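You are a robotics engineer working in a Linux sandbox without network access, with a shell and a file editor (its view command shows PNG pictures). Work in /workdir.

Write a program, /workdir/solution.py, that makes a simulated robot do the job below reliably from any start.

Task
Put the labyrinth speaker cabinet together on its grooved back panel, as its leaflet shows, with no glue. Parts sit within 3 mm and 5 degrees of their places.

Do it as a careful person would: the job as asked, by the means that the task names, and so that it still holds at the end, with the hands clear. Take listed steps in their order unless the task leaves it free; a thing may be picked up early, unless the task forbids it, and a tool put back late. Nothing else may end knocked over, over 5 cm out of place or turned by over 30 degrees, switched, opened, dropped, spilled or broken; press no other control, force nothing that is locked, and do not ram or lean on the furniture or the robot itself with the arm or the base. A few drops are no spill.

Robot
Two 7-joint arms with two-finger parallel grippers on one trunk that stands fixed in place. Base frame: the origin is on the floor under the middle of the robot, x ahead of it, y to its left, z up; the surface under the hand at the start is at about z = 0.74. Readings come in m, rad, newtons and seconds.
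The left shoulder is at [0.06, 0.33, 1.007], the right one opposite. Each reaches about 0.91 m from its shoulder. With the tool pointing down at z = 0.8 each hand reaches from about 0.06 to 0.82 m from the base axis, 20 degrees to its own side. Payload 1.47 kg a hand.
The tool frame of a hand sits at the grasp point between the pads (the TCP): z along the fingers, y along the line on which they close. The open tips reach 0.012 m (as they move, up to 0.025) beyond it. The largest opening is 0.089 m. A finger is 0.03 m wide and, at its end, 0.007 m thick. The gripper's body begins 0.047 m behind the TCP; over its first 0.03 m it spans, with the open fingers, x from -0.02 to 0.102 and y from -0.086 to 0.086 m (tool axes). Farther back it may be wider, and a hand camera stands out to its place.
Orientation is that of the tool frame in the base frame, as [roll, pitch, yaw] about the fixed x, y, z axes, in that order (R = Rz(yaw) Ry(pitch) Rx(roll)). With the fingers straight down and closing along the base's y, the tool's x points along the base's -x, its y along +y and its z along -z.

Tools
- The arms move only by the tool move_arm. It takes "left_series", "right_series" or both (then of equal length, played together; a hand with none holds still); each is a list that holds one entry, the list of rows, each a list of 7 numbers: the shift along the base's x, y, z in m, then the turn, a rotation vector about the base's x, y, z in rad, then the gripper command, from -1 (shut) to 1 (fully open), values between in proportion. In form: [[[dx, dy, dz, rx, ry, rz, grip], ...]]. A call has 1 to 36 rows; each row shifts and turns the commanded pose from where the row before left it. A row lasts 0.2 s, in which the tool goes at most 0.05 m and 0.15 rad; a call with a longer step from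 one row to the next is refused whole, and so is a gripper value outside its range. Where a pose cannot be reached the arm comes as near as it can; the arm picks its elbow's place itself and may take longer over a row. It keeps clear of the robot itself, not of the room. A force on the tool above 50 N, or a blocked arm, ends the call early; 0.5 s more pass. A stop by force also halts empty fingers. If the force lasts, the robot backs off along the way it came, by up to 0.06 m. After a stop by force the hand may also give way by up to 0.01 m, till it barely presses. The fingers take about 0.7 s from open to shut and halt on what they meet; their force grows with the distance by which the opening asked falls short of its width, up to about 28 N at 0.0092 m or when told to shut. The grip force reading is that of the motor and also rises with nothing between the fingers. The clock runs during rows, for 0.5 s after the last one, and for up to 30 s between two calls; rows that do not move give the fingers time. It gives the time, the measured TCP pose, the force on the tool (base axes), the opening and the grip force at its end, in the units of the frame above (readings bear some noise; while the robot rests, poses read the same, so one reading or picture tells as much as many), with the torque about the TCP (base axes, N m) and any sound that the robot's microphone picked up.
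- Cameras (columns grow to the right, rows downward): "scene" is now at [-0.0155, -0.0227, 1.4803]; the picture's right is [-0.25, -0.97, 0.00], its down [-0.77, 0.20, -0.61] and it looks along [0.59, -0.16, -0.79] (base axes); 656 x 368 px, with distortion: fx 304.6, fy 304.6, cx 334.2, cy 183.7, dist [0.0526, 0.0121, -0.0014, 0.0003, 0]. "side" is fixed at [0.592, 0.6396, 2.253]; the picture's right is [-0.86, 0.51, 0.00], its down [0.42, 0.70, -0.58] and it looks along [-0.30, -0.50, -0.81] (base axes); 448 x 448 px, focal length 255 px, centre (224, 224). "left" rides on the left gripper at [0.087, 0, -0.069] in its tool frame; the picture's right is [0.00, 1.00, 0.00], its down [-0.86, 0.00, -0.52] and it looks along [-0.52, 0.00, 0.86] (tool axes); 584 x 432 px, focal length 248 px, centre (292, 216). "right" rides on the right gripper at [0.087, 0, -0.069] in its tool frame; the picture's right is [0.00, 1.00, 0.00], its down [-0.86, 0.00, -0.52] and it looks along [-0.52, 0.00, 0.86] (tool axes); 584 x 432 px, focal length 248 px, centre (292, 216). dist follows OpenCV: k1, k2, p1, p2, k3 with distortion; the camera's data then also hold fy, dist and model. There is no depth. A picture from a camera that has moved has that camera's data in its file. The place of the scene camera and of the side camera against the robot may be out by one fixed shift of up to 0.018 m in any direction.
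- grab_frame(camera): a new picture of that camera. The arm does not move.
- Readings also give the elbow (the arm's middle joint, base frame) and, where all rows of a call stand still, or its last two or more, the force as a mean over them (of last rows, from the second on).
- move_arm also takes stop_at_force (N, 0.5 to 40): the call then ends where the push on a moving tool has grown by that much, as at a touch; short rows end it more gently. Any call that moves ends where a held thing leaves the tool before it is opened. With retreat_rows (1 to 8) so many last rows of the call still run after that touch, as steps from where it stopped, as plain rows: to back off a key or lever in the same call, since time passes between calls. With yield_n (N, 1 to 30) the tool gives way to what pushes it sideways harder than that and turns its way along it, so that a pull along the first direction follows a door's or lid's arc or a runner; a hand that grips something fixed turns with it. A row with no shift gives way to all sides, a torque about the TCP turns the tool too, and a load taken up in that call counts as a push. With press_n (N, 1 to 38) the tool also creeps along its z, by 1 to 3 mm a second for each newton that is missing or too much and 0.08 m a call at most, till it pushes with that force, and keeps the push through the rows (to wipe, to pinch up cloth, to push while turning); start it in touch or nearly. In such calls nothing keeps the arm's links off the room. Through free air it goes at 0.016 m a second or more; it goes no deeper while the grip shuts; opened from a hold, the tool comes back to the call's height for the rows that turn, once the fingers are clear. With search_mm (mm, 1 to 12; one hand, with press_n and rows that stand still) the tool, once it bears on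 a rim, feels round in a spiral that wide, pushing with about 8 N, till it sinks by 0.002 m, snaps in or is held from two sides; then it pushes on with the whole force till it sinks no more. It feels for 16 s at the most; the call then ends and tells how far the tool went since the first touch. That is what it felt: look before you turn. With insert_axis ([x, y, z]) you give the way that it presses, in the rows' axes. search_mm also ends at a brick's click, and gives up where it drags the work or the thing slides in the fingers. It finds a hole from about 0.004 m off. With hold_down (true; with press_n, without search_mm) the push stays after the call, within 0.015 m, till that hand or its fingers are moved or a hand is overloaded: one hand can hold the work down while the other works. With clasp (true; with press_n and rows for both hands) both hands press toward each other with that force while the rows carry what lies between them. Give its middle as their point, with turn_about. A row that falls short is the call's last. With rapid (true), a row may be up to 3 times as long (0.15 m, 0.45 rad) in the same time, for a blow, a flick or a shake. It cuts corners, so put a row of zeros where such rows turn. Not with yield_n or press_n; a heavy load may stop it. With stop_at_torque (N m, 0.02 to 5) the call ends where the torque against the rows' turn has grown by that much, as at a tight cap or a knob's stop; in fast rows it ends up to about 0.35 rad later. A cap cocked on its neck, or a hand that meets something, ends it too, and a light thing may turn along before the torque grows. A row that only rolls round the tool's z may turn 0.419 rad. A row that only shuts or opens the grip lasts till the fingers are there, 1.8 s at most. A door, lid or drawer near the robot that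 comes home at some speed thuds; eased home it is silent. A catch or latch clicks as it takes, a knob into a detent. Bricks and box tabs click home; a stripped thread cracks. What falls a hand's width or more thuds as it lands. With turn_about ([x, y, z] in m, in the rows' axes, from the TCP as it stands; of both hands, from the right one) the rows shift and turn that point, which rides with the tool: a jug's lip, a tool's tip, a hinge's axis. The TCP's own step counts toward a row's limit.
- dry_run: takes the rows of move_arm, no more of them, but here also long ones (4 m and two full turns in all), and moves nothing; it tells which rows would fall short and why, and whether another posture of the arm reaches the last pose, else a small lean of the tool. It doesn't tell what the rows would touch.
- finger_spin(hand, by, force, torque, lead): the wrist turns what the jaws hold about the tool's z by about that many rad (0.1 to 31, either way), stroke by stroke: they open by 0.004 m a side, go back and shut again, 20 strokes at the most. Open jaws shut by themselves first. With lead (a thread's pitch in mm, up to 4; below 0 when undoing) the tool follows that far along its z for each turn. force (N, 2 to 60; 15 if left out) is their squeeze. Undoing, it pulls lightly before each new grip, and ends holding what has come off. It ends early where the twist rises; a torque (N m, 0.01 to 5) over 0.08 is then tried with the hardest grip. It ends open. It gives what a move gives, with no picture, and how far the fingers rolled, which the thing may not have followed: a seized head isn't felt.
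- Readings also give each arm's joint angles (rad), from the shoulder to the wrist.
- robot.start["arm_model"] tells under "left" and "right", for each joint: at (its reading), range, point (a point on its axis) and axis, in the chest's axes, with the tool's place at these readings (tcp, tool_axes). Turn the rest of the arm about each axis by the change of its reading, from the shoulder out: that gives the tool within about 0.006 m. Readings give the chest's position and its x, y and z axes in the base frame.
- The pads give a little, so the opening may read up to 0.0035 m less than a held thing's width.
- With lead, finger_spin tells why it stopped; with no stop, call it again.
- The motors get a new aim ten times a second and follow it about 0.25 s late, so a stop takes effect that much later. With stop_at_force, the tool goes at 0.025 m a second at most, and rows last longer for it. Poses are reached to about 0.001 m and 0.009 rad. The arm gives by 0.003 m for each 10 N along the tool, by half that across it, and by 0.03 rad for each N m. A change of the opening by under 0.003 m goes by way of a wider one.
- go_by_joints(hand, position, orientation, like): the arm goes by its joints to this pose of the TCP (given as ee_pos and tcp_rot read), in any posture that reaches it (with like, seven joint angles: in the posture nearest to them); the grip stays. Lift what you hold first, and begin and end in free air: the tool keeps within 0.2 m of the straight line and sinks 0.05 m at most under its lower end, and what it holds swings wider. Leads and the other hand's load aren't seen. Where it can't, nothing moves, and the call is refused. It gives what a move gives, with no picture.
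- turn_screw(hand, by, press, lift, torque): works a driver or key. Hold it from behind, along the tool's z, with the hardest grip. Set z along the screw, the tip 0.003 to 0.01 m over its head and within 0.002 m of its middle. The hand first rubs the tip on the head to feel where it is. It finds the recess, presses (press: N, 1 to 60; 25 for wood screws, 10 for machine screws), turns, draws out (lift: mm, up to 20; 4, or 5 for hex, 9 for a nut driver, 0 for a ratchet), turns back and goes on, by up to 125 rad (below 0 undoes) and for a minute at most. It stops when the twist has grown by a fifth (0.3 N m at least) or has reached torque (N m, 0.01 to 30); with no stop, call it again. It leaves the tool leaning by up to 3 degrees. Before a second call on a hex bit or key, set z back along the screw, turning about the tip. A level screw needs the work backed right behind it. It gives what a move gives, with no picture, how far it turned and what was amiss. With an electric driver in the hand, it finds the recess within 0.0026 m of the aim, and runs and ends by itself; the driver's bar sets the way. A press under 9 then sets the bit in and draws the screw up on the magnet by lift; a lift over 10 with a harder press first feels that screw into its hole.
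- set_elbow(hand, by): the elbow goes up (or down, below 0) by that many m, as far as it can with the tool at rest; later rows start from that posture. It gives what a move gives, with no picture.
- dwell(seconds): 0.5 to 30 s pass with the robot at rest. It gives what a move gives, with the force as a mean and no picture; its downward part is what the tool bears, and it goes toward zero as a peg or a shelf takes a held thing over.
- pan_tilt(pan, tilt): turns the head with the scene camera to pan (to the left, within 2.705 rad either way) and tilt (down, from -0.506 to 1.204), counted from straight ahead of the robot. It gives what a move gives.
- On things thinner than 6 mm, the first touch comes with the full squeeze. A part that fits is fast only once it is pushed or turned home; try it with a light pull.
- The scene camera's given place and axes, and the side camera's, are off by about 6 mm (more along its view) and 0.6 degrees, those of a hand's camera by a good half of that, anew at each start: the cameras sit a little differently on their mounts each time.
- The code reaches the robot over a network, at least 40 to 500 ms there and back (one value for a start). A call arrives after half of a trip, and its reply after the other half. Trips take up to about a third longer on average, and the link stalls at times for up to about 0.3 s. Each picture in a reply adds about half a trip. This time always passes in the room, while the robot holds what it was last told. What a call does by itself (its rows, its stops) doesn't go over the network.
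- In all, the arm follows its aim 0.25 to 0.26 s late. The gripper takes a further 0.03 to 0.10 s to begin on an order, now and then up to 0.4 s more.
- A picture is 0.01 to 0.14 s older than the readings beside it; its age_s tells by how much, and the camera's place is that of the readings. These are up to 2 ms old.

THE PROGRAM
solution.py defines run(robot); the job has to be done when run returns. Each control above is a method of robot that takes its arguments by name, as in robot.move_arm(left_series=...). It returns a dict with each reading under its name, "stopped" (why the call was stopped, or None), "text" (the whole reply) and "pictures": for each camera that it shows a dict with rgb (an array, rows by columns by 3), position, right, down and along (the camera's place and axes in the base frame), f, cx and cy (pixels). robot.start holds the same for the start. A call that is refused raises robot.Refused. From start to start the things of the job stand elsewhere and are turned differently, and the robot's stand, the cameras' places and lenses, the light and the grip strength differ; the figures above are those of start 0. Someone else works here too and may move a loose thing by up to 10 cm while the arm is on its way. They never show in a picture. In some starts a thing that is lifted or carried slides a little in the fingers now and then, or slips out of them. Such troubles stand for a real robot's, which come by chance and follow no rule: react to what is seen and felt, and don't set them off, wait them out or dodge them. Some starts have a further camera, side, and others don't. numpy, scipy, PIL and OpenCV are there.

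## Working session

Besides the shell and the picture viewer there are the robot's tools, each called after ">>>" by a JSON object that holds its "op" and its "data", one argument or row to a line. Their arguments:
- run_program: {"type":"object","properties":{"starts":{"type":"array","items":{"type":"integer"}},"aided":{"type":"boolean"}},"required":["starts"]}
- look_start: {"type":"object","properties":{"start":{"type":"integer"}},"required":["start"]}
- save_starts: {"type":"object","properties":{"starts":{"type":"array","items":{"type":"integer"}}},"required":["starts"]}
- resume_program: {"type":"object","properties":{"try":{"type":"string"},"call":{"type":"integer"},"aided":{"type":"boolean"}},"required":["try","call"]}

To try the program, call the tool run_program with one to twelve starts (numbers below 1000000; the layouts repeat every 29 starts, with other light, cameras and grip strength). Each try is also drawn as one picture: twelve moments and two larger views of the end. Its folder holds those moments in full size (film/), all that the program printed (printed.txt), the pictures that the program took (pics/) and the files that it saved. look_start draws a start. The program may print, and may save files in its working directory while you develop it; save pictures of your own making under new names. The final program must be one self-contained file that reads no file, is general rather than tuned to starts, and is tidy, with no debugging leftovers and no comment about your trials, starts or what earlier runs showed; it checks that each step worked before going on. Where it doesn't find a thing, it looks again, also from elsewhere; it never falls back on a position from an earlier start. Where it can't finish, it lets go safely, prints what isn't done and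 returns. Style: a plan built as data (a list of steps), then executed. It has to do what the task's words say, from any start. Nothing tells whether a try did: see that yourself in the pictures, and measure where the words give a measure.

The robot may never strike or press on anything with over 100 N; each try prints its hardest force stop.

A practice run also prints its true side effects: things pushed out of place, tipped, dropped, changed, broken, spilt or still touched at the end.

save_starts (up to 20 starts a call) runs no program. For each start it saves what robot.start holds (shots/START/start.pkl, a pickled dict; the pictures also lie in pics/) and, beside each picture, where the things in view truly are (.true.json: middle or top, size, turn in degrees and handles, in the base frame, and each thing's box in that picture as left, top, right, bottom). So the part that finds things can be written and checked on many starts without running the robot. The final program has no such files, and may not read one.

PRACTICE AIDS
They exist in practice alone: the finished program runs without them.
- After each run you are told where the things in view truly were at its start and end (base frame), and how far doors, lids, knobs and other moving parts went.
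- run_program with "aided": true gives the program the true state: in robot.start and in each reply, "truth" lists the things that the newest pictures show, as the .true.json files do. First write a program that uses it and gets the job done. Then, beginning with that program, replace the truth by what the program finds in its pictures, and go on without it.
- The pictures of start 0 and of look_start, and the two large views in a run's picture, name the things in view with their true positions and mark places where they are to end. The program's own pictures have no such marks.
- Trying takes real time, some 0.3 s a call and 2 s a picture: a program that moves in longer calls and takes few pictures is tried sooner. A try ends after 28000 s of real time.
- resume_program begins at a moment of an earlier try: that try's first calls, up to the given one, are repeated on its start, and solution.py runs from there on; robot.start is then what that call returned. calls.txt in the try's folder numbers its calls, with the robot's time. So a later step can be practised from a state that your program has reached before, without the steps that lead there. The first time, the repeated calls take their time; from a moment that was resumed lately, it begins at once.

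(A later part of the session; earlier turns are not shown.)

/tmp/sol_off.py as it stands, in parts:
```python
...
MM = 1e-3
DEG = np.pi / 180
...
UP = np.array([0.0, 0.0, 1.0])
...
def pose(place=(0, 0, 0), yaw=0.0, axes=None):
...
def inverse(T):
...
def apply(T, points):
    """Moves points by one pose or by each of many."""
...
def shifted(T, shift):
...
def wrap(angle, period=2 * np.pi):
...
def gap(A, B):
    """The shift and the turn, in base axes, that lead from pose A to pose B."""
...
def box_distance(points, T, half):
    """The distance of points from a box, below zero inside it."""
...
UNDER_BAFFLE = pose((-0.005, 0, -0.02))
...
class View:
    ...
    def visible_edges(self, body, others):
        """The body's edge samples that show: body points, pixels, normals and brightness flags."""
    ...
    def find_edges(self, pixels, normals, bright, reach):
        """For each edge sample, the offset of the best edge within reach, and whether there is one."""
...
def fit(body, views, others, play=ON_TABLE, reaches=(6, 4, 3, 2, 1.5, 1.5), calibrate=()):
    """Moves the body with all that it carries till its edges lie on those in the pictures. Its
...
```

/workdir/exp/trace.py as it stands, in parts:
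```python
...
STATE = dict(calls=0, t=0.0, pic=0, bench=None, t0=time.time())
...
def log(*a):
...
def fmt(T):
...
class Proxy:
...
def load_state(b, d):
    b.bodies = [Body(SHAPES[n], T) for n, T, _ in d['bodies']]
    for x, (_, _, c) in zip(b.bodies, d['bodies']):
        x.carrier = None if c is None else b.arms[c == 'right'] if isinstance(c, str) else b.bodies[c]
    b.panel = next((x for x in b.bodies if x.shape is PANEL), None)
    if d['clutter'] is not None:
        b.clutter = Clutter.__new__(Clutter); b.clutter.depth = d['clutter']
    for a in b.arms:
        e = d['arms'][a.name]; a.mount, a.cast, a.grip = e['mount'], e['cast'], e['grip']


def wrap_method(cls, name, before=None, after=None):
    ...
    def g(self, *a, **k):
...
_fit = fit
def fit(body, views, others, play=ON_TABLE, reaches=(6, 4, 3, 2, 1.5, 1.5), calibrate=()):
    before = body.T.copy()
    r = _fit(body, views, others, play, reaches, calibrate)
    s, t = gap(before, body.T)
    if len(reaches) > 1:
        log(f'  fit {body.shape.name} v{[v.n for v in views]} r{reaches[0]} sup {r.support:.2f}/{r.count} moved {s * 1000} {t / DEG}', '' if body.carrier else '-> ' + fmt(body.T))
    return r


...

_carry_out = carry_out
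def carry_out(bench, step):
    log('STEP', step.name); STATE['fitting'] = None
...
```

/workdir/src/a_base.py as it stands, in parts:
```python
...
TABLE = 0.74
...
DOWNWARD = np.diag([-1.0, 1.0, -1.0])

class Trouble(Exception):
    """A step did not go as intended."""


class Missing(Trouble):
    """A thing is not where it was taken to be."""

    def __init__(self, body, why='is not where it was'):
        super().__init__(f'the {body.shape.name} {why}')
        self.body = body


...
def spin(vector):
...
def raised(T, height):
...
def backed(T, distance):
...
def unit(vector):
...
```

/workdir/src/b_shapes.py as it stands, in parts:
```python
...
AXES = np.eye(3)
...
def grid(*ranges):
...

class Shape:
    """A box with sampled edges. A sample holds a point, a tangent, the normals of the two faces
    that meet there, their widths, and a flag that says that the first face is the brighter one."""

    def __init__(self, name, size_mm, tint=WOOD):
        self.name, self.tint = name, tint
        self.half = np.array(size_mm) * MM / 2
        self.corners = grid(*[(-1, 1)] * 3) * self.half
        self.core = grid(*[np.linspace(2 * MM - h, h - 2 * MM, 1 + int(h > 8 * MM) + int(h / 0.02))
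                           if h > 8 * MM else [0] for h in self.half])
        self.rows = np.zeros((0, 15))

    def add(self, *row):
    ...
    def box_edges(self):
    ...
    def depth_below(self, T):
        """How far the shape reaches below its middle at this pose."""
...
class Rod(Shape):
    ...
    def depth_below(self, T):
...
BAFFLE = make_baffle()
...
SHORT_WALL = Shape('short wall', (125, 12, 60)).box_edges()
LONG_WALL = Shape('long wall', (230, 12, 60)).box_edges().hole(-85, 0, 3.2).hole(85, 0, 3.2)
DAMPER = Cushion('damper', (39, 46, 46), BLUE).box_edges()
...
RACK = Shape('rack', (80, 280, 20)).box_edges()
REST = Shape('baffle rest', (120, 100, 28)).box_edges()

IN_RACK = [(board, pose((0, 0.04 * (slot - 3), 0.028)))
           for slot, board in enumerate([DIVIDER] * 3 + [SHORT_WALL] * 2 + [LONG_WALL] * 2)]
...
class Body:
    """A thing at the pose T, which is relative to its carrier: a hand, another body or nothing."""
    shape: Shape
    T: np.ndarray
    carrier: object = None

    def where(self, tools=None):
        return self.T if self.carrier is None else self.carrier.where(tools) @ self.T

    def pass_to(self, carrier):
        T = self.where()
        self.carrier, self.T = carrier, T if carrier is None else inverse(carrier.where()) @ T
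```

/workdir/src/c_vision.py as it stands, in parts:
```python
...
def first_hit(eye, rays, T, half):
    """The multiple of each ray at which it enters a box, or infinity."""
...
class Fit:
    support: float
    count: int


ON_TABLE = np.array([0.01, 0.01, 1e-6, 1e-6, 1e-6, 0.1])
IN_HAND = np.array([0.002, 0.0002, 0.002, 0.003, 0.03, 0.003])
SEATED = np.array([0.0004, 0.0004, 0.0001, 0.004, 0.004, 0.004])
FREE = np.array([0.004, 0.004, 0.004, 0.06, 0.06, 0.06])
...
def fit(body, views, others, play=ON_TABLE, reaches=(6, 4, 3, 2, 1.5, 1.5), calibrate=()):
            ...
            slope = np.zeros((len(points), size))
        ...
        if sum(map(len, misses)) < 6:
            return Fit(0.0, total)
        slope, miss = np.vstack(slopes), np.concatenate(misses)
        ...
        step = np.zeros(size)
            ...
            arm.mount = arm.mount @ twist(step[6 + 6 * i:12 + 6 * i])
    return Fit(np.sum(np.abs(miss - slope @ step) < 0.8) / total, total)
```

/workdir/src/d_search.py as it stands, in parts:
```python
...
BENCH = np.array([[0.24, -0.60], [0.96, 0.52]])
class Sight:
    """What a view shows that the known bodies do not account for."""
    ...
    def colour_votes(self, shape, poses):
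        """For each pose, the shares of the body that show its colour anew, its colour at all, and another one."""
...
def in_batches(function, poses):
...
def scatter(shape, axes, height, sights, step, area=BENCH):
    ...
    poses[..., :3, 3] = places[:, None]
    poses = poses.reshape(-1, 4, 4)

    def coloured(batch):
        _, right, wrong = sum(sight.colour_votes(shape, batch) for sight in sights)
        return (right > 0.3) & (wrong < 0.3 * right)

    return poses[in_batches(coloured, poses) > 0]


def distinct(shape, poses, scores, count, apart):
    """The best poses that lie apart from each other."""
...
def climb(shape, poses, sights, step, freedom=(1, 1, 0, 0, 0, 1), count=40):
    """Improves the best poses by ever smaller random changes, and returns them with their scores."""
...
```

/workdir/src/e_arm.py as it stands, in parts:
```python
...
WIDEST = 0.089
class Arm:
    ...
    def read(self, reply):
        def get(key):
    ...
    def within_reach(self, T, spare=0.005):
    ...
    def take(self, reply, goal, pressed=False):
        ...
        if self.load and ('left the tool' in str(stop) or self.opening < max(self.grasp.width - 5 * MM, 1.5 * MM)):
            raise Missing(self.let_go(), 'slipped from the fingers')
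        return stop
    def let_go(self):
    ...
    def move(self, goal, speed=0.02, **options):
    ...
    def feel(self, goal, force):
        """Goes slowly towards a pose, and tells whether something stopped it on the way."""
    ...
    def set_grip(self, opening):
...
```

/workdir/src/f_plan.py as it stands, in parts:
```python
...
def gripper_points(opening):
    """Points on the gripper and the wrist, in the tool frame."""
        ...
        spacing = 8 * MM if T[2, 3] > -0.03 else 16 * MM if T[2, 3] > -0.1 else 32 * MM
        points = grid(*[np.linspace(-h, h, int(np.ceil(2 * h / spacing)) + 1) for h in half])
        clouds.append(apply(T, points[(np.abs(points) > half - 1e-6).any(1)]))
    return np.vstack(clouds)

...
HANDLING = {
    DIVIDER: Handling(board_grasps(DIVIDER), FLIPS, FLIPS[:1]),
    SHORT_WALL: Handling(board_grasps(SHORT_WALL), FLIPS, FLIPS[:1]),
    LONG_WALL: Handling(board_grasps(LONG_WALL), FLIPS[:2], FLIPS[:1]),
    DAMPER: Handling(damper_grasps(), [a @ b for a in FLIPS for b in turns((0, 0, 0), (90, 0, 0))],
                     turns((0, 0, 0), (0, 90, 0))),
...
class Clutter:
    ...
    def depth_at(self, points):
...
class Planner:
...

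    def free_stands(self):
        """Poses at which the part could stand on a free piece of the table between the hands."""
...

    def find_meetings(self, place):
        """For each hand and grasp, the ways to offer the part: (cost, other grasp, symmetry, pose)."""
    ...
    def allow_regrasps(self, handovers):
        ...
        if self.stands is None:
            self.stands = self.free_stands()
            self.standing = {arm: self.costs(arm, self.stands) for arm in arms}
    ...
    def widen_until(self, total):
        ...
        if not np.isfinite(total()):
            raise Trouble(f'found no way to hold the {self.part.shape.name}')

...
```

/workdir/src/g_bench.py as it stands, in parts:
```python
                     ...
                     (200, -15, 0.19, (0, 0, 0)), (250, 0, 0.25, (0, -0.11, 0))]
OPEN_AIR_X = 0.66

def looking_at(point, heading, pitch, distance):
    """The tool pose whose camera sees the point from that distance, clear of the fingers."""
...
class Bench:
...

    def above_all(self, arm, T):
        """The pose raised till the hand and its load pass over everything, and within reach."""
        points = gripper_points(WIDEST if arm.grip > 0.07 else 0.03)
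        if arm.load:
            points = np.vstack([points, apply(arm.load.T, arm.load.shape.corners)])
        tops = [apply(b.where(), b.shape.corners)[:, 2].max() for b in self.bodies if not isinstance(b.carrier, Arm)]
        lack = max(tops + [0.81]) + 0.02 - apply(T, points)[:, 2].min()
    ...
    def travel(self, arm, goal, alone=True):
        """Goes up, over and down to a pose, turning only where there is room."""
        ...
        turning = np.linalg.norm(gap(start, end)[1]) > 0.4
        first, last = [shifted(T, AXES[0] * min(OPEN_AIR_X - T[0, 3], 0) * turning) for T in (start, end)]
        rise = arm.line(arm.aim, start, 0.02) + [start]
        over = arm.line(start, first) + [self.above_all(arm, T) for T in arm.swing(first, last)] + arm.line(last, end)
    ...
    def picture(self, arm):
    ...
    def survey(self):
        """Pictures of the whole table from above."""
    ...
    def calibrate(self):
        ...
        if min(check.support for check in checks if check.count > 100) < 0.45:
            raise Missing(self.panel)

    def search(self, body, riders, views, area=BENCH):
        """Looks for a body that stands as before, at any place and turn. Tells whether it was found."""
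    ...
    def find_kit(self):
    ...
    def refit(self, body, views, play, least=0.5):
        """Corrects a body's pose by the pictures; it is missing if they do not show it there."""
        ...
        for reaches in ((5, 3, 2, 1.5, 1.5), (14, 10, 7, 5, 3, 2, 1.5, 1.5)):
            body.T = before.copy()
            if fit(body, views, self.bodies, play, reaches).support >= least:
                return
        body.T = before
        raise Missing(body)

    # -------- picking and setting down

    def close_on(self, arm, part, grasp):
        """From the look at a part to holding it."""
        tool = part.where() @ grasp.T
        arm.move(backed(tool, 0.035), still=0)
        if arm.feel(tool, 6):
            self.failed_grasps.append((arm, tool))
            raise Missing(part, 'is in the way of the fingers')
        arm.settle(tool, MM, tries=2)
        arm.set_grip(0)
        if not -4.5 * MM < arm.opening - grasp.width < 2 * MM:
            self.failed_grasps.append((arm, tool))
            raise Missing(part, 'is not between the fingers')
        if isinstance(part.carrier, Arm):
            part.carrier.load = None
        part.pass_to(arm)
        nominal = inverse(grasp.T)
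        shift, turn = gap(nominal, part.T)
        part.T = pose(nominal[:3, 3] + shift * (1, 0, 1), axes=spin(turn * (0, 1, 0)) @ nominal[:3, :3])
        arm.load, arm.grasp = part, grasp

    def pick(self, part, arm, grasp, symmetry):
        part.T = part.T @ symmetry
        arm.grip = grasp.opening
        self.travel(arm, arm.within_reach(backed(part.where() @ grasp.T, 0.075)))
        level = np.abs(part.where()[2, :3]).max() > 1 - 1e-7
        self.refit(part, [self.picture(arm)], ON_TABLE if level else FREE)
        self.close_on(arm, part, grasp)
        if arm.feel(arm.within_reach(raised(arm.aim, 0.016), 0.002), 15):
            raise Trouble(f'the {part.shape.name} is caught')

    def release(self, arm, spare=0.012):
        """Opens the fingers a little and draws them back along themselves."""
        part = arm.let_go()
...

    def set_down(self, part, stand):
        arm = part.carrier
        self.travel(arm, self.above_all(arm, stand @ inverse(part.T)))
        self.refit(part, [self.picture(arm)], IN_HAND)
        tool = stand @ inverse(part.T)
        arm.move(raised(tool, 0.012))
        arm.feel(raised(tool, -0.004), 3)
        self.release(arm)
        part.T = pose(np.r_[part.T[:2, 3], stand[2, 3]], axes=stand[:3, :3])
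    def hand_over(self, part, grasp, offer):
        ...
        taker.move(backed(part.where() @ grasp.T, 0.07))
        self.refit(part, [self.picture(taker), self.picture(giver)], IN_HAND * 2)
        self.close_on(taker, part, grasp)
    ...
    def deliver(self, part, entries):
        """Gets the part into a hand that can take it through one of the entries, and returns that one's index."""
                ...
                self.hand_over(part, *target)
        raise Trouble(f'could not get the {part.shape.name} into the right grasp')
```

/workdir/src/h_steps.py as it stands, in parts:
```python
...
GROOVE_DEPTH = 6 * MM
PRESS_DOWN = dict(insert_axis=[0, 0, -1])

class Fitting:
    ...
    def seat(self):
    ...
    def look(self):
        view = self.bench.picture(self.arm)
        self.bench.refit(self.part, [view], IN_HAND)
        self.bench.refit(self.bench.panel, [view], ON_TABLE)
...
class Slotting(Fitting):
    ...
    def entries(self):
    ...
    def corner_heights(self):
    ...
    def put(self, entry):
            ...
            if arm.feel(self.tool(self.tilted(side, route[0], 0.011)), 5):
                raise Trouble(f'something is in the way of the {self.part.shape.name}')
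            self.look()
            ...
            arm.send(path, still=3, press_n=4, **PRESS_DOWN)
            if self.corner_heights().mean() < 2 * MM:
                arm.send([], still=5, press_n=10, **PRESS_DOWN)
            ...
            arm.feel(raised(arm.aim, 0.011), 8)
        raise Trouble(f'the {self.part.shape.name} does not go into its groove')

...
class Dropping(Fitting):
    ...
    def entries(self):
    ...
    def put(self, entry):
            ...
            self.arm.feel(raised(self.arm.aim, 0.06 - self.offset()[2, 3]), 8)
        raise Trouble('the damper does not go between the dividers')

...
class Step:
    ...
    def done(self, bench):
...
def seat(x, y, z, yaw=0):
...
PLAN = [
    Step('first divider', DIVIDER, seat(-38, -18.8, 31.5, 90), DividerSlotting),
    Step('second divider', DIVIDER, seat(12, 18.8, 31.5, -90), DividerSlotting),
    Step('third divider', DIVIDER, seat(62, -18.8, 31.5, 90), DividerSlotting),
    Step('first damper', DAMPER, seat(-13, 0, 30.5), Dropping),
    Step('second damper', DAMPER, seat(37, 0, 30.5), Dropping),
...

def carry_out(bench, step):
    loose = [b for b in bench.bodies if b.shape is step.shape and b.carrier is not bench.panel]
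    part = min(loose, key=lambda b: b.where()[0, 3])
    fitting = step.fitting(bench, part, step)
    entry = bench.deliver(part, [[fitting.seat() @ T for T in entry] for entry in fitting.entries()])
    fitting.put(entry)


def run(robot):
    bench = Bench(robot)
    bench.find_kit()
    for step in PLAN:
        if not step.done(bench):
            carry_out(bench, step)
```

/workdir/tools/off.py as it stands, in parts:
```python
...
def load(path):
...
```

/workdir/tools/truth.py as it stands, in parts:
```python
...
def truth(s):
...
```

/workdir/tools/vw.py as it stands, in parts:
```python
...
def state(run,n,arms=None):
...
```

```bash
cd /workdir && cat > exp/overlap.py <<'EOF'
import sys; sys.path.insert(0,'/workdir/tools')
from off import *
from truth import truth
for s in range(29):
    T=truth(s); g=lambda n:[t for t in T if n in t['name']]
    P=g('back panel')[0]; B=g('baffle')[0]; R=g('rest')
    Tp=pose(P['centre'],P['yaw']*DEG); Tb=pose(B['centre'],B['yaw']*DEG)
    def outline(hx,hy): 
        a=np.linspace(-1,1,120); return np.array([(x*hx,s*hy,0) for x in a for s in(1,-1)]+[(s*hx,y*hy,0) for y in a for s in (1,-1)])
    def dist(Ta,ha,Tb,hb):
        p=apply(Ta,outline(*ha)); p[:,2]=Tb[2,3]; d1=box_distance(p,Tb,np.r_[hb,1]).min()
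        p=apply(Tb,outline(*hb)); p[:,2]=Ta[2,3]; return min(d1,box_distance(p,Ta,np.r_[ha,1]).min())*1000
    out=[f'{s:2d} panel {P["centre"][:2]} {P["yaw"]:6.0f} baffle in panel {(inverse(Tp)@Tb)[:2,3]*1000} {wrap((B["yaw"]-P["yaw"])*DEG)/DEG:5.0f}', f'walls-baffle {dist(Tp,(.115,.075),Tb,(.12,.08)):5.0f}']
    out.append(f'rest {dist(Tp,(.12,.08),Tb@UNDER_BAFFLE,(.06,.05)):4.0f}')
    out.append('foam '+' '.join(f'{dist(Tp,(.12,.08),pose(f["centre"],f["yaw"]*DEG),(.0195,.023)):4.0f}' for f in g('foam')))
    out.append(f'longw {min(dist(Tp,(.12,.08),pose(f["centre"],f["yaw"]*DEG),(f["size"][0]/2,.006)) for f in g("wall")+g("divider")):4.0f}')
    out.append(f'dowel-baffle {min(dist(Tb,(.12,.08),pose(f["centre"]),(.003,.003)) for f in g("dowel")):4.0f}')
    out.append(f'foam-baffle {min(dist(Tb,(.12,.08),pose(f["centre"],f["yaw"]*DEG),(.0195,.023)) for f in g("foam")):4.0f}')
    print(*out)
EOF
python exp/overlap.py
```

```text
 0 panel [0.498, -0.093]    -26 baffle in panel [ 176.04 -153.35]   -58 walls-baffle   -21 rest   27 foam   92   73 longw  176 dowel-baffle   56 foam-baffle  176
 1 panel [0.478, -0.1]   -133 baffle in panel [142.52 251.86]    11 walls-baffle    75 rest  110 foam  138   55 longw  170 dowel-baffle   52 foam-baffle  303
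 2 panel [0.586, -0.079]    -89 baffle in panel [302.01 -59.28]    27 walls-baffle    44 rest  101 foam   24   57 longw   37 dowel-baffle  159 foam-baffle  174
 3 panel [0.4, -0.181]    108 baffle in panel [-299.67  -16.19]   138 walls-baffle    42 rest   98 foam  153  219 longw  129 dowel-baffle  112 foam-baffle  210
 4 panel [0.443, -0.161]    111 baffle in panel [-279.51   14.1 ]  -177 walls-baffle    40 rest   92 foam   48  147 longw  162 dowel-baffle  118 foam-baffle  172
 5 panel [0.533, 0.024]     66 baffle in panel [-265.33 -126.89]  -159 walls-baffle    39 rest   87 foam  127  101 longw   56 dowel-baffle   75 foam-baffle   72
 6 panel [0.465, -0.001]      1 baffle in panel [  47.02 -285.86]  -127 walls-baffle    67 rest  124 foam   58  138 longw   80 dowel-baffle   73 foam-baffle   61
 7 panel [0.562, -0.012]    -92 baffle in panel [362.23  -0.36]    27 walls-baffle   104 rest  162 foam   57   40 longw   45 dowel-baffle  121 foam-baffle  168
 8 panel [0.547, 0.017]    122 baffle in panel [-281.55  119.33]   138 walls-baffle    33 rest   86 foam  101   21 longw   56 dowel-baffle   57 foam-baffle  129Traceback (most recent call last):
  File "/workdir/exp/overlap.py", line 17, in <module>
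    out.append(f'dowel-baffle {min(dist(Tb,(.12,.08),pose(f["centre"]),(.003,.003)) for f in g("dowel")):4.0f}')
                               ~~~^^^^^^^^^^^^^^^^^^^^^^^^^^^^^^^^^^^^^^^^^^^^^^^^^^^^^^^^^^^^^^^^^^^^^^
ValueError: min() iterable argument is empty
```

```bash
cd /workdir && sed -i 's/min(dist(Tb,(.12,.08),pose(f\["centre"\]),(.003,.003)) for f in g("dowel"))/min([dist(Tb,(.12,.08),pose(f["centre"]),(.003,.003)) for f in g("dowel")]+[999])/' exp/overlap.py && python exp/overlap.py | tail -20 | cut -c1-170
```

```text
 9 panel [0.541, -0.128]   -100 baffle in panel [294.46  34.66]    -9 walls-baffle    48 rest  102 foam   52   45 longw  108 dowel-baffle  999 foam-baffle  171
10 panel [0.429, -0.03]     21 baffle in panel [  24.93 -242.01]  -125 walls-baffle    23 rest   80 foam  138  253 longw   90 dowel-baffle   64 foam-baffle   65
11 panel [0.49, -0.034]     34 baffle in panel [-200.69 -286.81]   -95 walls-baffle    98 rest  149 foam   34  112 longw   58 dowel-baffle  237 foam-baffle  280
12 panel [0.501, -0.189]     18 baffle in panel [  34.3  -227.75]  -116 walls-baffle    10 rest   67 foam   78   72 longw  203 dowel-baffle   81 foam-baffle  191
13 panel [0.499, -0.15]    -53 baffle in panel [ 284.44 -159.25]   -23 walls-baffle    69 rest  117 foam  110  299 longw   85 dowel-baffle  129 foam-baffle  278
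14 panel [0.492, -0.076]    -88 baffle in panel [279.2  -27.76]    -1 walls-baffle    43 rest   93 foam   50   26 longw  150 dowel-baffle   90 foam-baffle   52
15 panel [0.476, -0.041]   -172 baffle in panel [-46.7  264.07]    85 walls-baffle    63 rest  115 foam   31   52 longw  132 dowel-baffle   69 foam-baffle  158
16 panel [0.493, 0.027]    153 baffle in panel [-123.66  264.71]   119 walls-baffle    50 rest  105 foam   95  107 longw  138 dowel-baffle  167 foam-baffle  209
17 panel [0.597, -0.015]   -180 baffle in panel [ 97. 302.]    76 walls-baffle    96 rest  147 foam  283  186 longw   62 dowel-baffle   54 foam-baffle  142
18 panel [0.577, -0.17]    101 baffle in panel [-217.43   60.6 ]   156 walls-baffle   -30 rest   18 foam   64  136 longw  164 dowel-baffle  999 foam-baffle   86
19 panel [0.415, -0.051]    177 baffle in panel [-151.67  295.47]   104 walls-baffle   103 rest  152 foam   54  138 longw   94 dowel-baffle   73 foam-baffle  175
20 panel [0.469, -0.06]   -110 baffle in panel [264.64 144.21]    42 walls-baffle    38 rest   85 foam   79  117 longw   44 dowel-baffle  122 foam-baffle  174
21 panel [0.456, 0.026]    107 baffle in panel [-388.7    35.18]   141 walls-baffle   130 rest  187 foam   88  352 longw   28 dowel-baffle   65 foam-baffle   83
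22 panel [0.413, -0.188]     17 baffle in panel [  64.16 -313.45]   -94 walls-baffle   113 rest  165 foam   74  152 longw  157 dowel-baffle   62 foam-baffle  159
23 panel [0.53, -0.081]    -53 baffle in panel [ 236.38 -183.14]   -17 walls-baffle    28 rest   78 foam   87   49 longw  116 dowel-baffle   98 foam-baffle  246
24 panel [0.585, -0.07]    -90 baffle in panel [313. -75.]    26 walls-baffle    55 rest  113 foam   53   69 longw   73 dowel-baffle  144 foam-baffle  141
25 panel [0.435, 0.094]      6 baffle in panel [  53.45 -409.83]  -122 walls-baffle   191 rest  248 foam  289  387 longw   21 dowel-baffle   76 foam-baffle   92
26 panel [0.47, -0.123]     50 baffle in panel [-208.86 -180.47]  -138 walls-baffle    20 rest   68 foam   50  107 longw   55 dowel-baffle  150 foam-baffle  201
27 panel [0.535, -0.13]    -15 baffle in panel [  56.4  -195.05]   -98 walls-baffle   -10 rest   44 foam  320   91 longw  178 dowel-baffle   62 foam-baffle  261
28 panel [0.507, -0.101]     26 baffle in panel [-102.9  -268.01]  -135 walls-baffle    52 rest  107 foam   60  104 longw  175 dowel-baffle   61 foam-baffle  262
```

```bash
cd /workdir && python - <<'EOF'
import cv2,numpy as np
a=cv2.imread('runs/014_start0/v/006.png'); b=cv2.imread('runs/014_start0/v/005.png')
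c1=cv2.resize(a[105:185,260:340],None,fx=8,fy=8,interpolation=cv2.INTER_CUBIC)
c2=cv2.resize(b[30:110,105:225],None,fx=8,fy=8,interpolation=cv2.INTER_CUBIC)
cv2.imwrite('view/z.png',np.hstack([c1,c2]))
EOF
```

```text
(no output)
```

View /workdir/view/z.png

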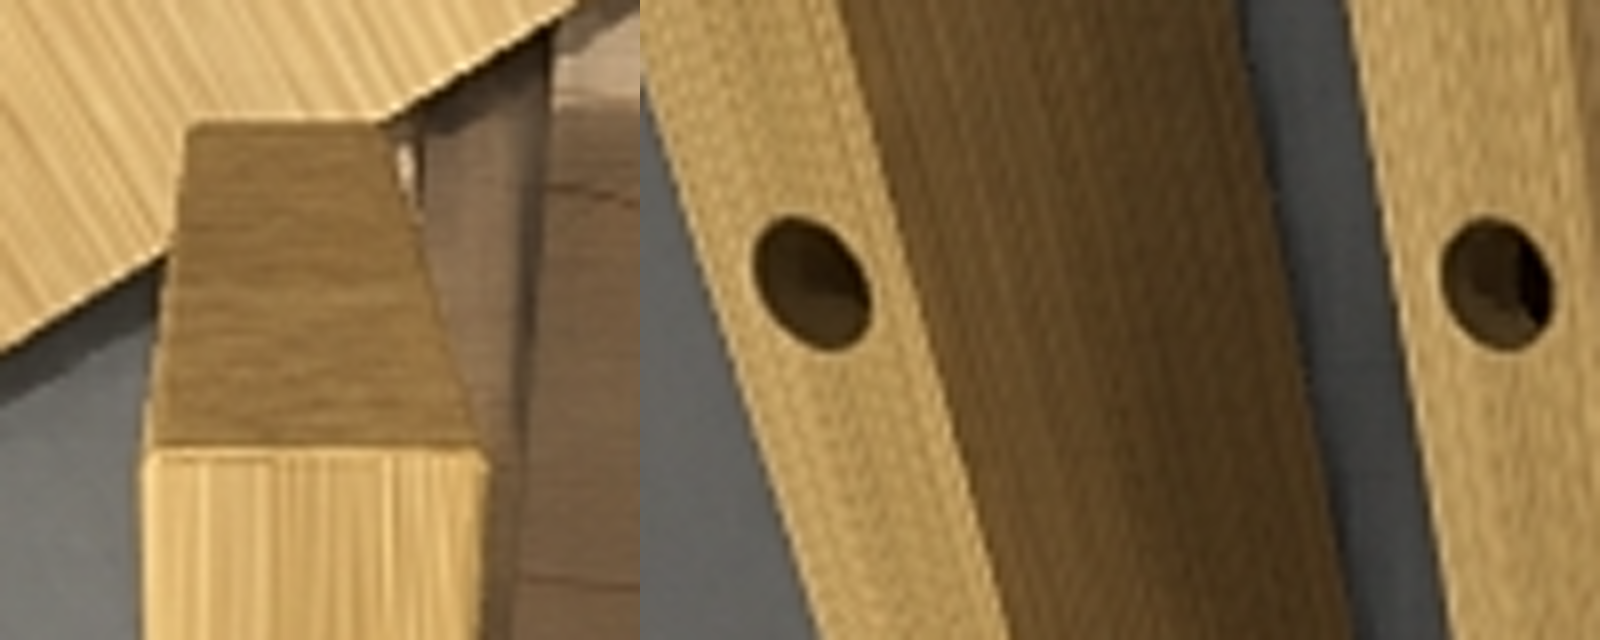

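```bash
cd /workdir && cat > exp/inhand.py <<'EOF'
import sys; sys.path.insert(0,'/workdir/tools')
from vw import *
def cost(v,part,B):
    pts,pix,nor,br=v.visible_edges(part,B); off,f=v.find_edges(pix,nor,br,1.5)
    return np.mean(f*np.exp(-.5*(off/.5)**2))
for run,n in (('013_start14',26),('013_start14',22),('014_start0',6),('013_start0',40),('013_start0',19),('013_start0',36),('013_start5',18)):
    v,B,arms=state(run,n)
    held=[b for b in B if isinstance(b.carrier,Arm)]
    if not held: print(run,n,'none'); continue
    part=held[0]; T0=part.T.copy(); print(run,n,part.shape.name,T0[:3,3]*1000)
    for s in (-3,0,3,6,9,12,15):
        part.T=shifted(T0,UP*s*MM)
        r=fit(part,[v],B,np.array([.003,.0002,.0001,.003,.05,.003]),(8,5,3,2,1.5,1.5))
        d,t=gap(T0,part.T); print('   ',s,f'{r.support:.2f}/{r.count} {cost(v,part,B):.2f}',d*1000,t/DEG)
EOF
python exp/inhand.py
```

```text
013_start14 26 divider [-0.7  0.  29.1]
    -3 0.44/79 0.36 [ 1.69  0.06 -2.99] [-0.02  2.9   0.04]
    0 0.55/77 0.45 [ 0.27 -0.01  0.01] [-0.01  5.31 -0.01]
    3 0.67/81 0.54 [0.93 0.   3.01] [ 0.02 -1.29 -0.  ]
    6 0.90/79 0.72 [-0.19 -0.06  6.02] [ 0.02 -0.67 -0.03]
    9 0.90/79 0.80 [-1.33 -0.09  9.  ] [ 0.05 -0.1  -0.06]
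    12 0.87/77 0.79 [-2.36 -0.12 12.  ] [ 0.03  0.61 -0.06]
    15 0.73/79 0.67 [-2.56 -0.11 15.  ] [ 0.03 -2.26 -0.06]
013_start14 22 divider [ 0.38  0.   29.29]
    -3 0.59/81 0.51 [ 1.35  0.01 -2.99] [-0.02 -1.1   0.02]
    0 0.98/81 0.77 [ 0.24 -0.09  0.03] [-0.03 -0.38 -0.05]
    3 0.91/79 0.80 [-0.93 -0.07  3.  ] [-0.02  0.22 -0.04]
    6 0.78/79 0.71 [-2.01 -0.05  6.  ] [-0.01  0.95 -0.03]
    9 0.75/79 0.70 [-2.2  -0.04  8.99] [-0.01 -1.96 -0.04]
    12 0.75/79 0.58 [-3.27 -0.05 11.99] [-0.02 -1.39 -0.03]
    15 0.80/79 0.61 [-3.23 -0.07 15.  ] [-0.02 -4.35 -0.04]
014_start0 6 short wall [ 0.86  0.   29.3 ]
    -3 0.71/86 0.64 [ 0.59  0.23 -3.  ] [ 0.1  -0.6   0.12]
    0 0.97/89 0.78 [-0.12  0.1   0.01] [ 0.02 -0.27  0.07]
    3 0.93/89 0.76 [-0.68  0.13  2.99] [0.04 0.21 0.02]
    6 0.68/99 0.59 [-0.66  0.01  6.  ] [-0.07  1.34  0.06]
    9 0.65/100 0.53 [-1.16  0.    9.  ] [-0.03 -1.33  0.05]
    12 0.69/100 0.59 [-1.28  0.12 11.99] [ 0.06 -2.54  0.  ]
    15 0.69/94 0.59 [-1.27  0.02 15.  ] [ 0.01 -3.83  0.02]
013_start0 40 short wall [ 0.23  0.   29.1 ]
    -3 0.77/86 0.65 [-0.32  0.07 -2.99] [ 0.03 -1.95  0.05]
    0 0.88/88 0.73 [0.15 0.09 0.  ] [ 0.04 -0.25  0.12]
    3 0.88/88 0.76 [-0.47  0.08  3.  ] [0.01 0.16 0.06]
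    6 0.74/91 0.63 [-1.13  0.04  6.  ] [0.02 0.57 0.01]
    9 0.60/98 0.50 [-0.93  0.02  9.  ] [-0.02 -1.41  0.04]
    12 0.65/98 0.54 [-0.83  0.09 12.  ] [ 0.05 -0.29  0.06]
    15 0.71/94 0.60 [-1.07  0.03 15.  ] [ 0.02 -3.83  0.04]
013_start0 19 divider [ 0.44  0.1  29.42]
    -3 0.77/74 0.67 [ 1.17  0.06 -2.99] [ 0.02 -0.68  0.03]
    0 0.88/81 0.77 [0.27 0.02 0.02] [-0.01  0.28  0.02]
    3 0.84/79 0.73 [-1.05  0.02  3.  ] [-0.04  0.76  0.02]
    6 0.74/81 0.64 [-0.15  0.01  6.  ] [-0.03 -0.74  0.02]
    9 0.58/81 0.47 [2.2  0.03 9.01] [-0.04  4.17  0.03]
    12 0.65/71 0.50 [ 0.88 -0.01 12.01] [-0.03 -0.39  0.02]
    15 0.68/69 0.57 [ 0.55 -0.02 15.01] [-0.03  0.84  0.01]
013_start0 36 damper [-0.03  0.   14.4 ]
    -3 0.46/52 0.42 [ 1.27  0.06 -2.99] [0.01 2.76 0.01]
    0 1.00/54 0.86 [0.27 0.1  0.01] [ 0.01 -0.71  0.  ]
    3 0.38/52 0.33 [-1.38 -0.09  2.98] [ 0.01 -3.53 -0.02]
    6 0.51/41 0.46 [-3.95  0.04  5.94] [-0.   -0.85 -0.  ]
    9 0.61/54 0.57 [0.49 0.09 9.01] [0.02 0.27 0.01]
    12 0.61/54 0.52 [-0.5   0.05 11.99] [ 0.01 -3.22  0.  ]
    15 0.40/52 0.38 [-1.82 -0.06 14.98] [ 0.   -5.16 -0.01]
013_start5 18 divider [-0.36  0.   29.5 ]
    -3 0.54/79 0.44 [ 1.77 -0.23 -3.  ] [-0.04  0.97 -0.11]
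    0 0.65/81 0.58 [ 1.43 -0.17  0.01] [-0.02 -1.07 -0.08]
    3 0.89/79 0.67 [ 0.32 -0.06  3.01] [-0.02 -0.48 -0.04]
    6 0.90/79 0.83 [-0.78 -0.    6.  ] [ 0.03  0.13 -0.01]
    9 0.87/79 0.78 [-1.82  0.01  9.  ] [ 0.06  0.78 -0.  ]
    12 0.75/79 0.70 [-2.13 -0.01 12.  ] [ 0.01 -1.3  -0.  ]
    15 0.70/79 0.62 [-2.25 -0.02 15.  ] [-0.02 -3.71 -0.  ]
```

```bash
cd /workdir && python - <<'EOF'
def sub(p, a, b, n=1):
    s=open(p).read(); assert s.count(a)>=1, (p,a); open(p,'w').write(s.replace(a,b) if n==0 else s.replace(a,b,n))

# --- base
sub('src/a_base.py','''class Trouble(Exception):
    """A step did not go as intended."""


class Missing(Trouble):
    """A thing is not where it was taken to be."""

    def __init__(self, body, why='is not where it was'):
        super().__init__(f'the {body.shape.name} {why}')
        self.body = body
''','''class Trouble(Exception):
    """Something did not go as intended; body is the thing that it concerns, if any."""

    def __init__(self, text, body=None):
        super().__init__(text if body is None else f'the {body.shape.name} {text}')
        self.body = body


class Astray(Trouble):
    """A part has left the fingers, or lies in them in an unknown way."""
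''')
sub('src/e_arm.py',"raise Missing(self.let_go(), 'slipped from the fingers')","raise Astray('has left the fingers', self.let_go())")

# --- shapes
sub('src/b_shapes.py','''        self.rows = np.zeros((0, 15))
''','''        self.skin = box_skin(self.half, 8 * MM)
        self.rows = np.zeros((0, 15))
''')
sub('src/b_shapes.py','''class Shape:
''','''def box_skin(half, spacing):
    """Points all over the surface of a box."""
    points = grid(*[np.linspace(-h, h, int(np.ceil(2 * h / spacing)) + 1) for h in half])
    return points[(np.abs(points) > half - 1e-6).any(1)]


class Shape:
''')
sub('src/b_shapes.py','''REST = Shape('baffle rest', (120, 100, 28)).box_edges()
''','''REST = Shape('baffle rest', (120, 100, 28)).box_edges()
CABINET = Shape('cabinet', (230, 150, 160))
''')
sub('src/b_shapes.py','''    carrier: object = None

''','''    carrier: object = None
    sightings: tuple = ()

''')
sub('src/f_plan.py','''        points = grid(*[np.linspace(-h, h, int(np.ceil(2 * h / spacing)) + 1) for h in half])
        clouds.append(apply(T, points[(np.abs(points) > half - 1e-6).any(1)]))
''','''        clouds.append(apply(T, box_skin(half, spacing)))
''')

# --- vision
sub('src/c_vision.py','''    support: float
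    count: int
''','''    """Of count edge samples, the share that lies on an edge, and the same weighed by how well."""
    count: int
    support: float = 0.0
    merit: float = 0.0
''')
sub('src/c_vision.py','return Fit(0.0, total)','return Fit(total)')
sub('src/c_vision.py','''    return Fit(np.sum(np.abs(miss - slope @ step) < 0.8) / total, total)
''','''    miss = np.abs(miss - slope @ step)
    return Fit(total, np.sum(miss < 0.8) / total, np.sum(np.exp(-2 * miss ** 2)) / total)
''')
sub('src/c_vision.py','IN_HAND = np.array([0.002, 0.0002, 0.002, 0.003, 0.03, 0.003])','IN_HAND = np.array([0.002, 0.0002, 0.0001, 0.003, 0.04, 0.003])')

# --- search
sub('src/d_search.py','''    poses = poses.reshape(-1, 4, 4)

    def coloured(batch):
        _, right, wrong = sum(sight.colour_votes(shape, batch) for sight in sights)
        return (right > 0.3) & (wrong < 0.3 * right)

    return poses[in_batches(coloured, poses) > 0]
''','''    return coloured(shape, poses.reshape(-1, 4, 4), sights)


def coloured(shape, poses, sights):
    def fits(batch):
        _, right, wrong = sum(sight.colour_votes(shape, batch) for sight in sights)
        return (right > 0.3) & (wrong < 0.3 * right)

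    return poses[in_batches(fits, poses) > 0]


class Terrain:
    """The heights of the table and of what is known to stand on it."""
    cell = 2.5 * MM

    def __init__(self, bodies):
        self.size = (np.ptp(BENCH, axis=0) / self.cell).astype(int)
        eye = np.r_[BENCH.mean(0), 1e3]
        rays = grid(*map(np.arange, self.size), [0]) * self.cell + np.r_[BENCH[0], TABLE] - eye
        hits = np.min([np.ones(len(rays))] + [first_hit(eye, rays, b.where(), b.shape.half) for b in bodies], axis=0)
        self.heights = (eye[2] + hits * rays[:, 2]).reshape(self.size)

    def lowered(self, shape, axes, places):
        """The poses at which a shape that is turned so comes to touch, when lowered at the places."""
        points = shape.skin @ axes.T
        points = points[(np.abs(shape.skin) > shape.half - 1e-6) @ np.ones(3) > 1 - (len(points) < 400)]
        index = np.clip((places[:, None] + points[:, :2] - BENCH[0]) / self.cell + 0.5, 0, self.size - 1).astype(int)
        poses = np.tile(pose(axes=axes), (len(places), 1, 1))
        poses[:, :3, 3] = np.c_[places, (self.heights[index[..., 0], index[..., 1]] - points[:, 2]).max(1)]
        return poses


def strew(shape, terrain, sights, step, area, leaning):
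    """The poses in which a fallen part might lie, flat on a face or leaning, and where its colour shows."""
    places = grid(np.arange(*area[:, 0], step), np.arange(*area[:, 1], step))
    if leaning:
        attitudes = Rotation.random(500, 0).as_matrix()
    else:
        yaws = np.linspace(0, np.pi, int(np.pi * shape.half.max() / step + 6), endpoint=False)
        attitudes = [spin(UP * yaw) @ spin(face * np.pi / 2) for yaw in yaws for face in AXES]
    found = []
    for axes in attitudes:
        poses = terrain.lowered(shape, axes, places)
        low = poses[:, 2, 3] - terrain.lowered(DOT, AXES, places)[:, 2, 3] < 0.075
        propped = poses[:, 2, 3] > TABLE + shape.depth_below(axes) + 3 * MM
        found.append(coloured(shape, poses[low & (propped | (not leaning))], sights))
    return np.concatenate(found)
''')
sub('src/b_shapes.py','''CABINET = ''','''DOT = Shape('dot', (1, 1, 1))
CABINET = ''')

# --- planner
s=open('src/f_plan.py').read()
a=s.index('    def free_stands(self):'); b=s.index('    def find_meetings')
s=s[:a]+s[b:]
s=s.replace('self.stands = self.free_stands()','self.stands = self.bench.free_stands(self.part)')
s=s.replace("raise Trouble(f'found no way to hold the {self.part.shape.name}')","raise Trouble('cannot be held in any useful way', self.part)")
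open('src/f_plan.py','w').write(s)

# --- bench
p='src/g_bench.py'
sub(p,'OPEN_AIR_X = 0.66','OPEN_AIR_X = 0.77')
sub(p,'''    def above_all(self, arm, T):
        """The pose raised till the hand and its load pass over everything, and within reach."""
        points = gripper_points(WIDEST if arm.grip > 0.07 else 0.03)
        if arm.load:
            points = np.vstack([points, apply(arm.load.T, arm.load.shape.corners)])
''','''    def bulk(self, arm):
        """Points on the hand and its load, in the tool frame."""
        points = gripper_points(WIDEST if arm.grip > 0.07 else 0.03)
        return np.vstack([points, apply(arm.load.T, arm.load.shape.corners)]) if arm.load else points

    def above_all(self, arm, T):
        """The pose raised till the hand and its load pass over everything, and within reach."""
        points = self.bulk(arm)
''')
sub(p,'''        first, last = [shifted(T, AXES[0] * min(OPEN_AIR_X - T[0, 3], 0) * turning) for T in (start, end)]
''','''        limit = OPEN_AIR_X - np.linalg.norm(self.bulk(arm)[:, :2], axis=1).max()
        first, last = [shifted(T, AXES[0] * min(limit - T[0, 3], 0) * turning) for T in (start, end)]
''')
sub(p,'raise Missing(self.panel)',"raise Trouble('does not show alike from all sides', self.panel)")
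sub(p,'''        body.T = before
        raise Missing(body)
''','''        body.T = before
        raise Trouble('is not where it was', body)

    def check_hold(self, part, views):
        """Corrects a held part's pose by the pictures, allowing that it has slid."""
        before, fits = part.T, []
        downhill = unit(-part.carrier.T[2, :3] * (1, 0, 1))
        for slide in np.arange(0, 16, 2) * MM:
            part.T = start = shifted(before, downhill * slide)
            result = fit(part, views, self.bodies, IN_HAND, (8, 5, 3, 2, 1.5, 1.5))
            doubt = 0.06 * (slide > 0) + min(40 * np.linalg.norm(gap(start, part.T)[0]), 0.15)
            fits.append((result.merit - doubt, result.support, part.T))
        _, support, part.T = max(fits, key=lambda entry: entry[0])
        if support < 0.6:
            part.T = before
            raise Astray('has moved in the fingers', part)

    # -------- finding things again

    def look_around(self, point):
        """Pictures of a place from three sides."""
        arm = min((a for a in self.arms if not a.load), key=lambda a: np.linalg.norm(point - a.shoulder))
        arm.grip = WIDEST
        bearing = arm.bearing(pose(point, axes=DOWNWARD))
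        looks = [looking_at(point, bearing + arm.side * turn * DEG, pitch * DEG, 0.28)
                 for turn, pitch in ((70, 12), (165, 0), (260, 12))]
        return [self.look(arm, T) for T in looks[::1 if arm.joints[6] < 0 else -1]]

    def lose(self, body):
        riders = self.riders(body)
        body.pass_to(None)
        self.bodies = [b for b in self.bodies if b is not body and b not in riders]
        self.missing.append((body, riders))

    def audit(self, views):
        """Corrects the poses of all that stands in view, and gives up as missing what is not there."""
        for body in list(self.bodies):
            if body not in self.bodies or isinstance(body.carrier, Arm) or body.shape is REST:
                continue
            trial = replace(body)
            result = fit(trial, views, [b for b in self.bodies if b is not body], SEATED if body.carrier else ON_TABLE, (3, 2, 1.5))
            if result.count >= 40 and result.support < 0.35:
                self.lose(body)
            elif result.count >= 100 and body.carrier is None:
                body.T = trial.T

    def search_fallen(self, part, views, area):
        """Looks for a part that may lie in any way. Tells whether it was found."""
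        shape, sights = part.shape, [Sight(view, self.bodies) for view in views]
        terrain = Terrain([b for b in self.bodies if not isinstance(b.carrier, Arm)])
        step, fits = np.clip(shape.half.max() / 8, 4 * MM, 12 * MM), []
        for leaning in (False, True):
            poses = strew(shape, terrain, sights, step * (1 + 0.5 * leaning), area, leaning)
            poses, scores = climb(shape, poses, sights, step, np.ones(6), 60)
            for T, score in zip(poses[:4], scores):
                for flip in FLIPS if shape in (LONG_WALL, BAFFLE) else FLIPS[:1]:
                    part.T = T @ flip
                    result = fit(part, views, self.bodies, FREE, (5, 3, 2, 1.5, 1.5))
                    if score > 0.2 and result.support > 0.55 and (shape is not BAFFLE or part.T[2, 2] > 0):
                        fits.append((result.merit + 0.2 * score, result.support, part.T))
            if fits and max(fits, key=lambda entry: entry[0])[1] > 0.8:
                break
        if fits:
            part.T, part.sightings = max(fits, key=lambda entry: entry[0])[2], tuple(views)
            self.bodies.append(part)
        return bool(fits)

    def seek(self, views, radius):
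        """Searches the pictures for all that is missing, so far from where it was last."""
        for body, riders in list(self.missing):
            last = body.T
            area = np.clip(last[:2, 3] + np.array([[-radius], [radius]]), *BENCH)
            if (self.search_fallen(body, views, area) if body.shape in HANDLING
                    else self.search(body, riders, views, area)):
                self.missing.remove((body, riders))
            else:
                body.T = last

    def withdraw(self, arm):
        """Takes a hand up and out of the work."""
        if not arm.load and arm.grip < arm.opening - 3 * MM:
            arm.set_grip(min(arm.opening + 0.01, WIDEST))
        if self.above_all(arm, arm.aim)[2, 3] > arm.aim[2, 3] + MM:
            arm.feel(arm.within_reach(backed(arm.aim, 0.02)), 12)
            arm.move(self.above_all(arm, arm.aim))

    def recover(self, trouble):
        """After a setback, clears the hands and finds out anew where things are."""
        body = trouble.body
        if isinstance(trouble, Astray) and isinstance(body.carrier, Arm):
            self.withdraw(body.carrier)
            self.set_down(body, self.free_stands(body)[0], blind=True)
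        if isinstance(trouble, Astray) and body in self.bodies:
            self.lose(body)
        for arm in self.arms:
            self.withdraw(arm)
        if body is not None and not self.missing:
            self.audit(self.look_around(np.r_[body.where()[:2, 3], TABLE + 0.03]))
        for _ in range(3):
            if self.missing:
                views = self.look_around(np.r_[self.missing[0][0].T[:2, 3], TABLE + 0.03])
                self.seek(views, 0.13)
                self.audit(views)
        if self.missing:
            self.seek(self.survey(), 1.0)
        if self.missing:
            raise Trouble('is nowhere to be seen', self.missing[0][0])
''')
sub(p,"raise Missing(part, 'is in the way of the fingers')","raise Trouble('is in the way of the fingers', part)")
sub(p,"raise Missing(part, 'is not between the fingers')","raise Trouble('is not between the fingers', part)")
sub(p,'''        level = np.abs(part.where()[2, :3]).max() > 1 - 1e-7
        self.refit(part, [self.picture(arm)], ON_TABLE if level else FREE)
        self.close_on(arm, part, grasp)
''','''        self.refit(part, [self.picture(arm), *part.sightings], FREE if part.sightings else ON_TABLE)
        self.close_on(arm, part, grasp)
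        part.sightings = ()
''')
sub(p,"raise Trouble(f'the {part.shape.name} is caught')","raise Trouble('is caught', part)")
sub(p,'''    def set_down(self, part, stand):
        arm = part.carrier
        self.travel(arm, self.above_all(arm, stand @ inverse(part.T)))
        self.refit(part, [self.picture(arm)], IN_HAND)
        tool = stand @ inverse(part.T)
        arm.move(raised(tool, 0.012))
        arm.feel(raised(tool, -0.004), 3)
''','''    def free_stands(self, part):
        """Poses at which a part could stand clear of all else: the baffle on its rest, if it can."""
        shape, found = part.shape, []
        others = [b for b in self.bodies if b is not part] + [Body(CABINET, self.panel.T)]
        floors = [(grid(np.arange(0.33, 0.7, 0.03), np.arange(-0.3, 0.31, 0.03), [TABLE]), None)]
        for rest in [b for b in others if b.shape is REST and shape is BAFFLE]:
            floors.insert(0, (apply(rest.where(), grid(np.linspace(-40, 40, 9), np.linspace(-30, 30, 7), [14]) * MM), rest))
        for places, base in floors:
            for stance, yaw in [(stance, yaw) for stance in HANDLING[shape].stances for yaw in np.arange(6) * 30 * DEG]:
                poses = np.array([pose(p + UP * shape.depth_below(stance), yaw) @ stance for p in places])
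                points = apply(poses, shape.skin[::1 + len(shape.skin) // 300])
                room = np.min([box_distance(points, b.where(), b.shape.half).min(1) for b in others if b is not base]
                              + [-self.clutter.depth_at(points).max(1), points[..., 0].min(1) - 0.27], axis=0)
                aside = np.linalg.norm(places[:, :2] - (base.where()[:2, 3] if base else (0.46, 0)), axis=1)
                merit = 3 * np.minimum(room, 0.07) - aside * (6 if base else 0.5)
                found += list(distinct(shape, poses[room > 0.025], merit[room > 0.025], 3, 0.1)[0])
            if found:
                return found
        raise Trouble('has no free place to be set down on', part)

    def set_down(self, part, stand, blind=False):
        arm = part.carrier
        self.travel(arm, self.above_all(arm, stand @ inverse(part.T)))
        if not blind:
            self.check_hold(part, [self.picture(arm)])
        tool = stand @ inverse(part.T)
        arm.move(raised(tool, 0.05 if blind else 0.012))
        arm.feel(raised(tool, -0.004), 3)
''')
sub(p,"self.refit(part, [self.picture(taker), self.picture(giver)], IN_HAND * 2)","self.check_hold(part, [self.picture(taker), self.picture(giver)])")
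sub(p,"""raise Trouble(f'could not get the {part.shape.name} into the right grasp')
""","""raise Trouble('does not come into the right grasp', part)

    def make_room(self):
        \"\"\"Puts aside any loose part that reaches into the space of the cabinet.\"\"\"
        for part in [b for b in self.bodies if b.carrier is None and b.shape in (BAFFLE, DAMPER) and not b.sightings]:
            if box_distance(apply(part.T, part.shape.skin), self.panel.T, CABINET.half).min() < 0.015:
                stands = self.free_stands(part)
                self.set_down(part, stands[self.deliver(part, [[T] for T in stands])])
""")

p='src/h_steps.py'
sub(p,'self.bench.refit(self.part, [view], IN_HAND)','self.bench.check_hold(self.part, [view])')
sub(p,"raise Trouble(f'something is in the way of the {self.part.shape.name}')","raise Trouble('is not clear for the part', self.bench.panel)")
sub(p,"raise Trouble(f'the {self.part.shape.name} does not go into its groove')","raise Trouble('does not take the board', self.bench.panel)")
sub(p,"raise Trouble('the damper does not go between the dividers')","raise Trouble('does not take the damper', self.bench.panel)")
sub(p,"if self.corner_heights().mean() < 2 * MM:","if self.corner_heights().mean() < 3 * MM:")
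s=open(p).read()
s=s[:s.index('def carry_out')]+'''def carry_out(bench, step):
    for held in [arm.load for arm in bench.arms if arm.load and arm.load.shape is not step.shape]:
        bench.put_aside(held)
    if step.shape in (SHORT_WALL, LONG_WALL) and not any(arm.load for arm in bench.arms):
        bench.make_room()
    loose = [b for b in bench.bodies if b.shape is step.shape and b.carrier is not bench.panel]
    part = min(loose, key=lambda b: (not isinstance(b.carrier, Arm), not b.sightings, b.where()[0, 3]))
    fitting = step.fitting(bench, part, step)
    entry = bench.deliver(part, [[fitting.seat() @ T for T in entry] for entry in fitting.entries()])
    fitting.put(entry)


def assemble(bench):
    setback, tries = None, dict.fromkeys(PLAN, 0)
    while setback or not all(step.done(bench) for step in PLAN):
        step = next((step for step in PLAN if not step.done(bench)), PLAN[-1])
        try:
            if setback:
                bench.recover(setback)
                setback = None
            else:
                carry_out(bench, step)
        except Trouble as trouble:
            print(f'{step.name}: {trouble}')
            setback = trouble
            tries[step] += 1
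            if tries[step] > MOST_SETBACKS:
                raise


def run(robot):
    bench = Bench(robot)
    bench.find_kit()
    assemble(bench)
'''
s=s.replace("PRESS_DOWN = ","MOST_SETBACKS = 3\nPRESS_DOWN = ",1)
open(p,'w').write(s)
sub('src/g_bench.py','''                stands = self.free_stands(part)
                self.set_down(part, stands[self.deliver(part, [[T] for T in stands])])
''','''                self.put_aside(part)

    def put_aside(self, part):
        stands = self.free_stands(part)
        self.set_down(part, stands[self.deliver(part, [[T] for T in stands])])
''')

p='exp/trace.py'
sub(p,"    if len(reaches) > 1:\n","    if len(reaches) > 1 and not STATE.get('quiet'):\n")
sub(p,"_carry_out = carry_out\n",'''def quietly(name, after):
    f = getattr(Bench, name)
    def g(self, *a, **k):
        STATE['quiet'] = True; T = a[0].T.copy() if isinstance(a[0], Body) else None; r = 'raised'; t = time.time()
        try:
            r = f(self, *a, **k); return r
        finally:
            STATE['quiet'] = False; after(self, r, T, time.time() - t, *a)
    setattr(Bench, name, g)
quietly('check_hold', lambda self, r, T, t, p, views: log(f'  hold {p.shape.name} v{[v.n for v in views]} moved', gap(T, p.T)[0] * 1e3, gap(T, p.T)[1] / DEG, r or '', f'sup {_fit(replace(p), views, [b for b in self.bodies if b is not p], IN_HAND * 1e-3, (1.5,)).support:.2f}'))
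quietly('search_fallen', lambda self, r, T, t, p, views, area: log(f'  FALLEN {p.shape.name} v{[v.n for v in views]} from', fmt(T), '->', r and fmt(p.T), f'{t:.0f}s', r is True and _fit(replace(p), views, [b for b in self.bodies if b is not p], FREE * 1e-3, (1.5,))))
wrap_method(Bench, 'recover', before=lambda self, t: log('RECOVER', t))
wrap_method(Bench, 'lose', before=lambda self, b: log('  LOSE', b.shape.name, fmt(b.where())))
_carry_out = carry_out
''')
sub(p,"    b.panel = next(","    b.missing = []\n    b.panel = next(")
EOF
./build.sh exp/trace.py && python -c "import ast;ast.parse(open('/workdir/solution.py').read())" && python -m pyflakes solution.py 2>/dev/null | head; rm exp/resume.txt
```

```text
1762 solution.py
```

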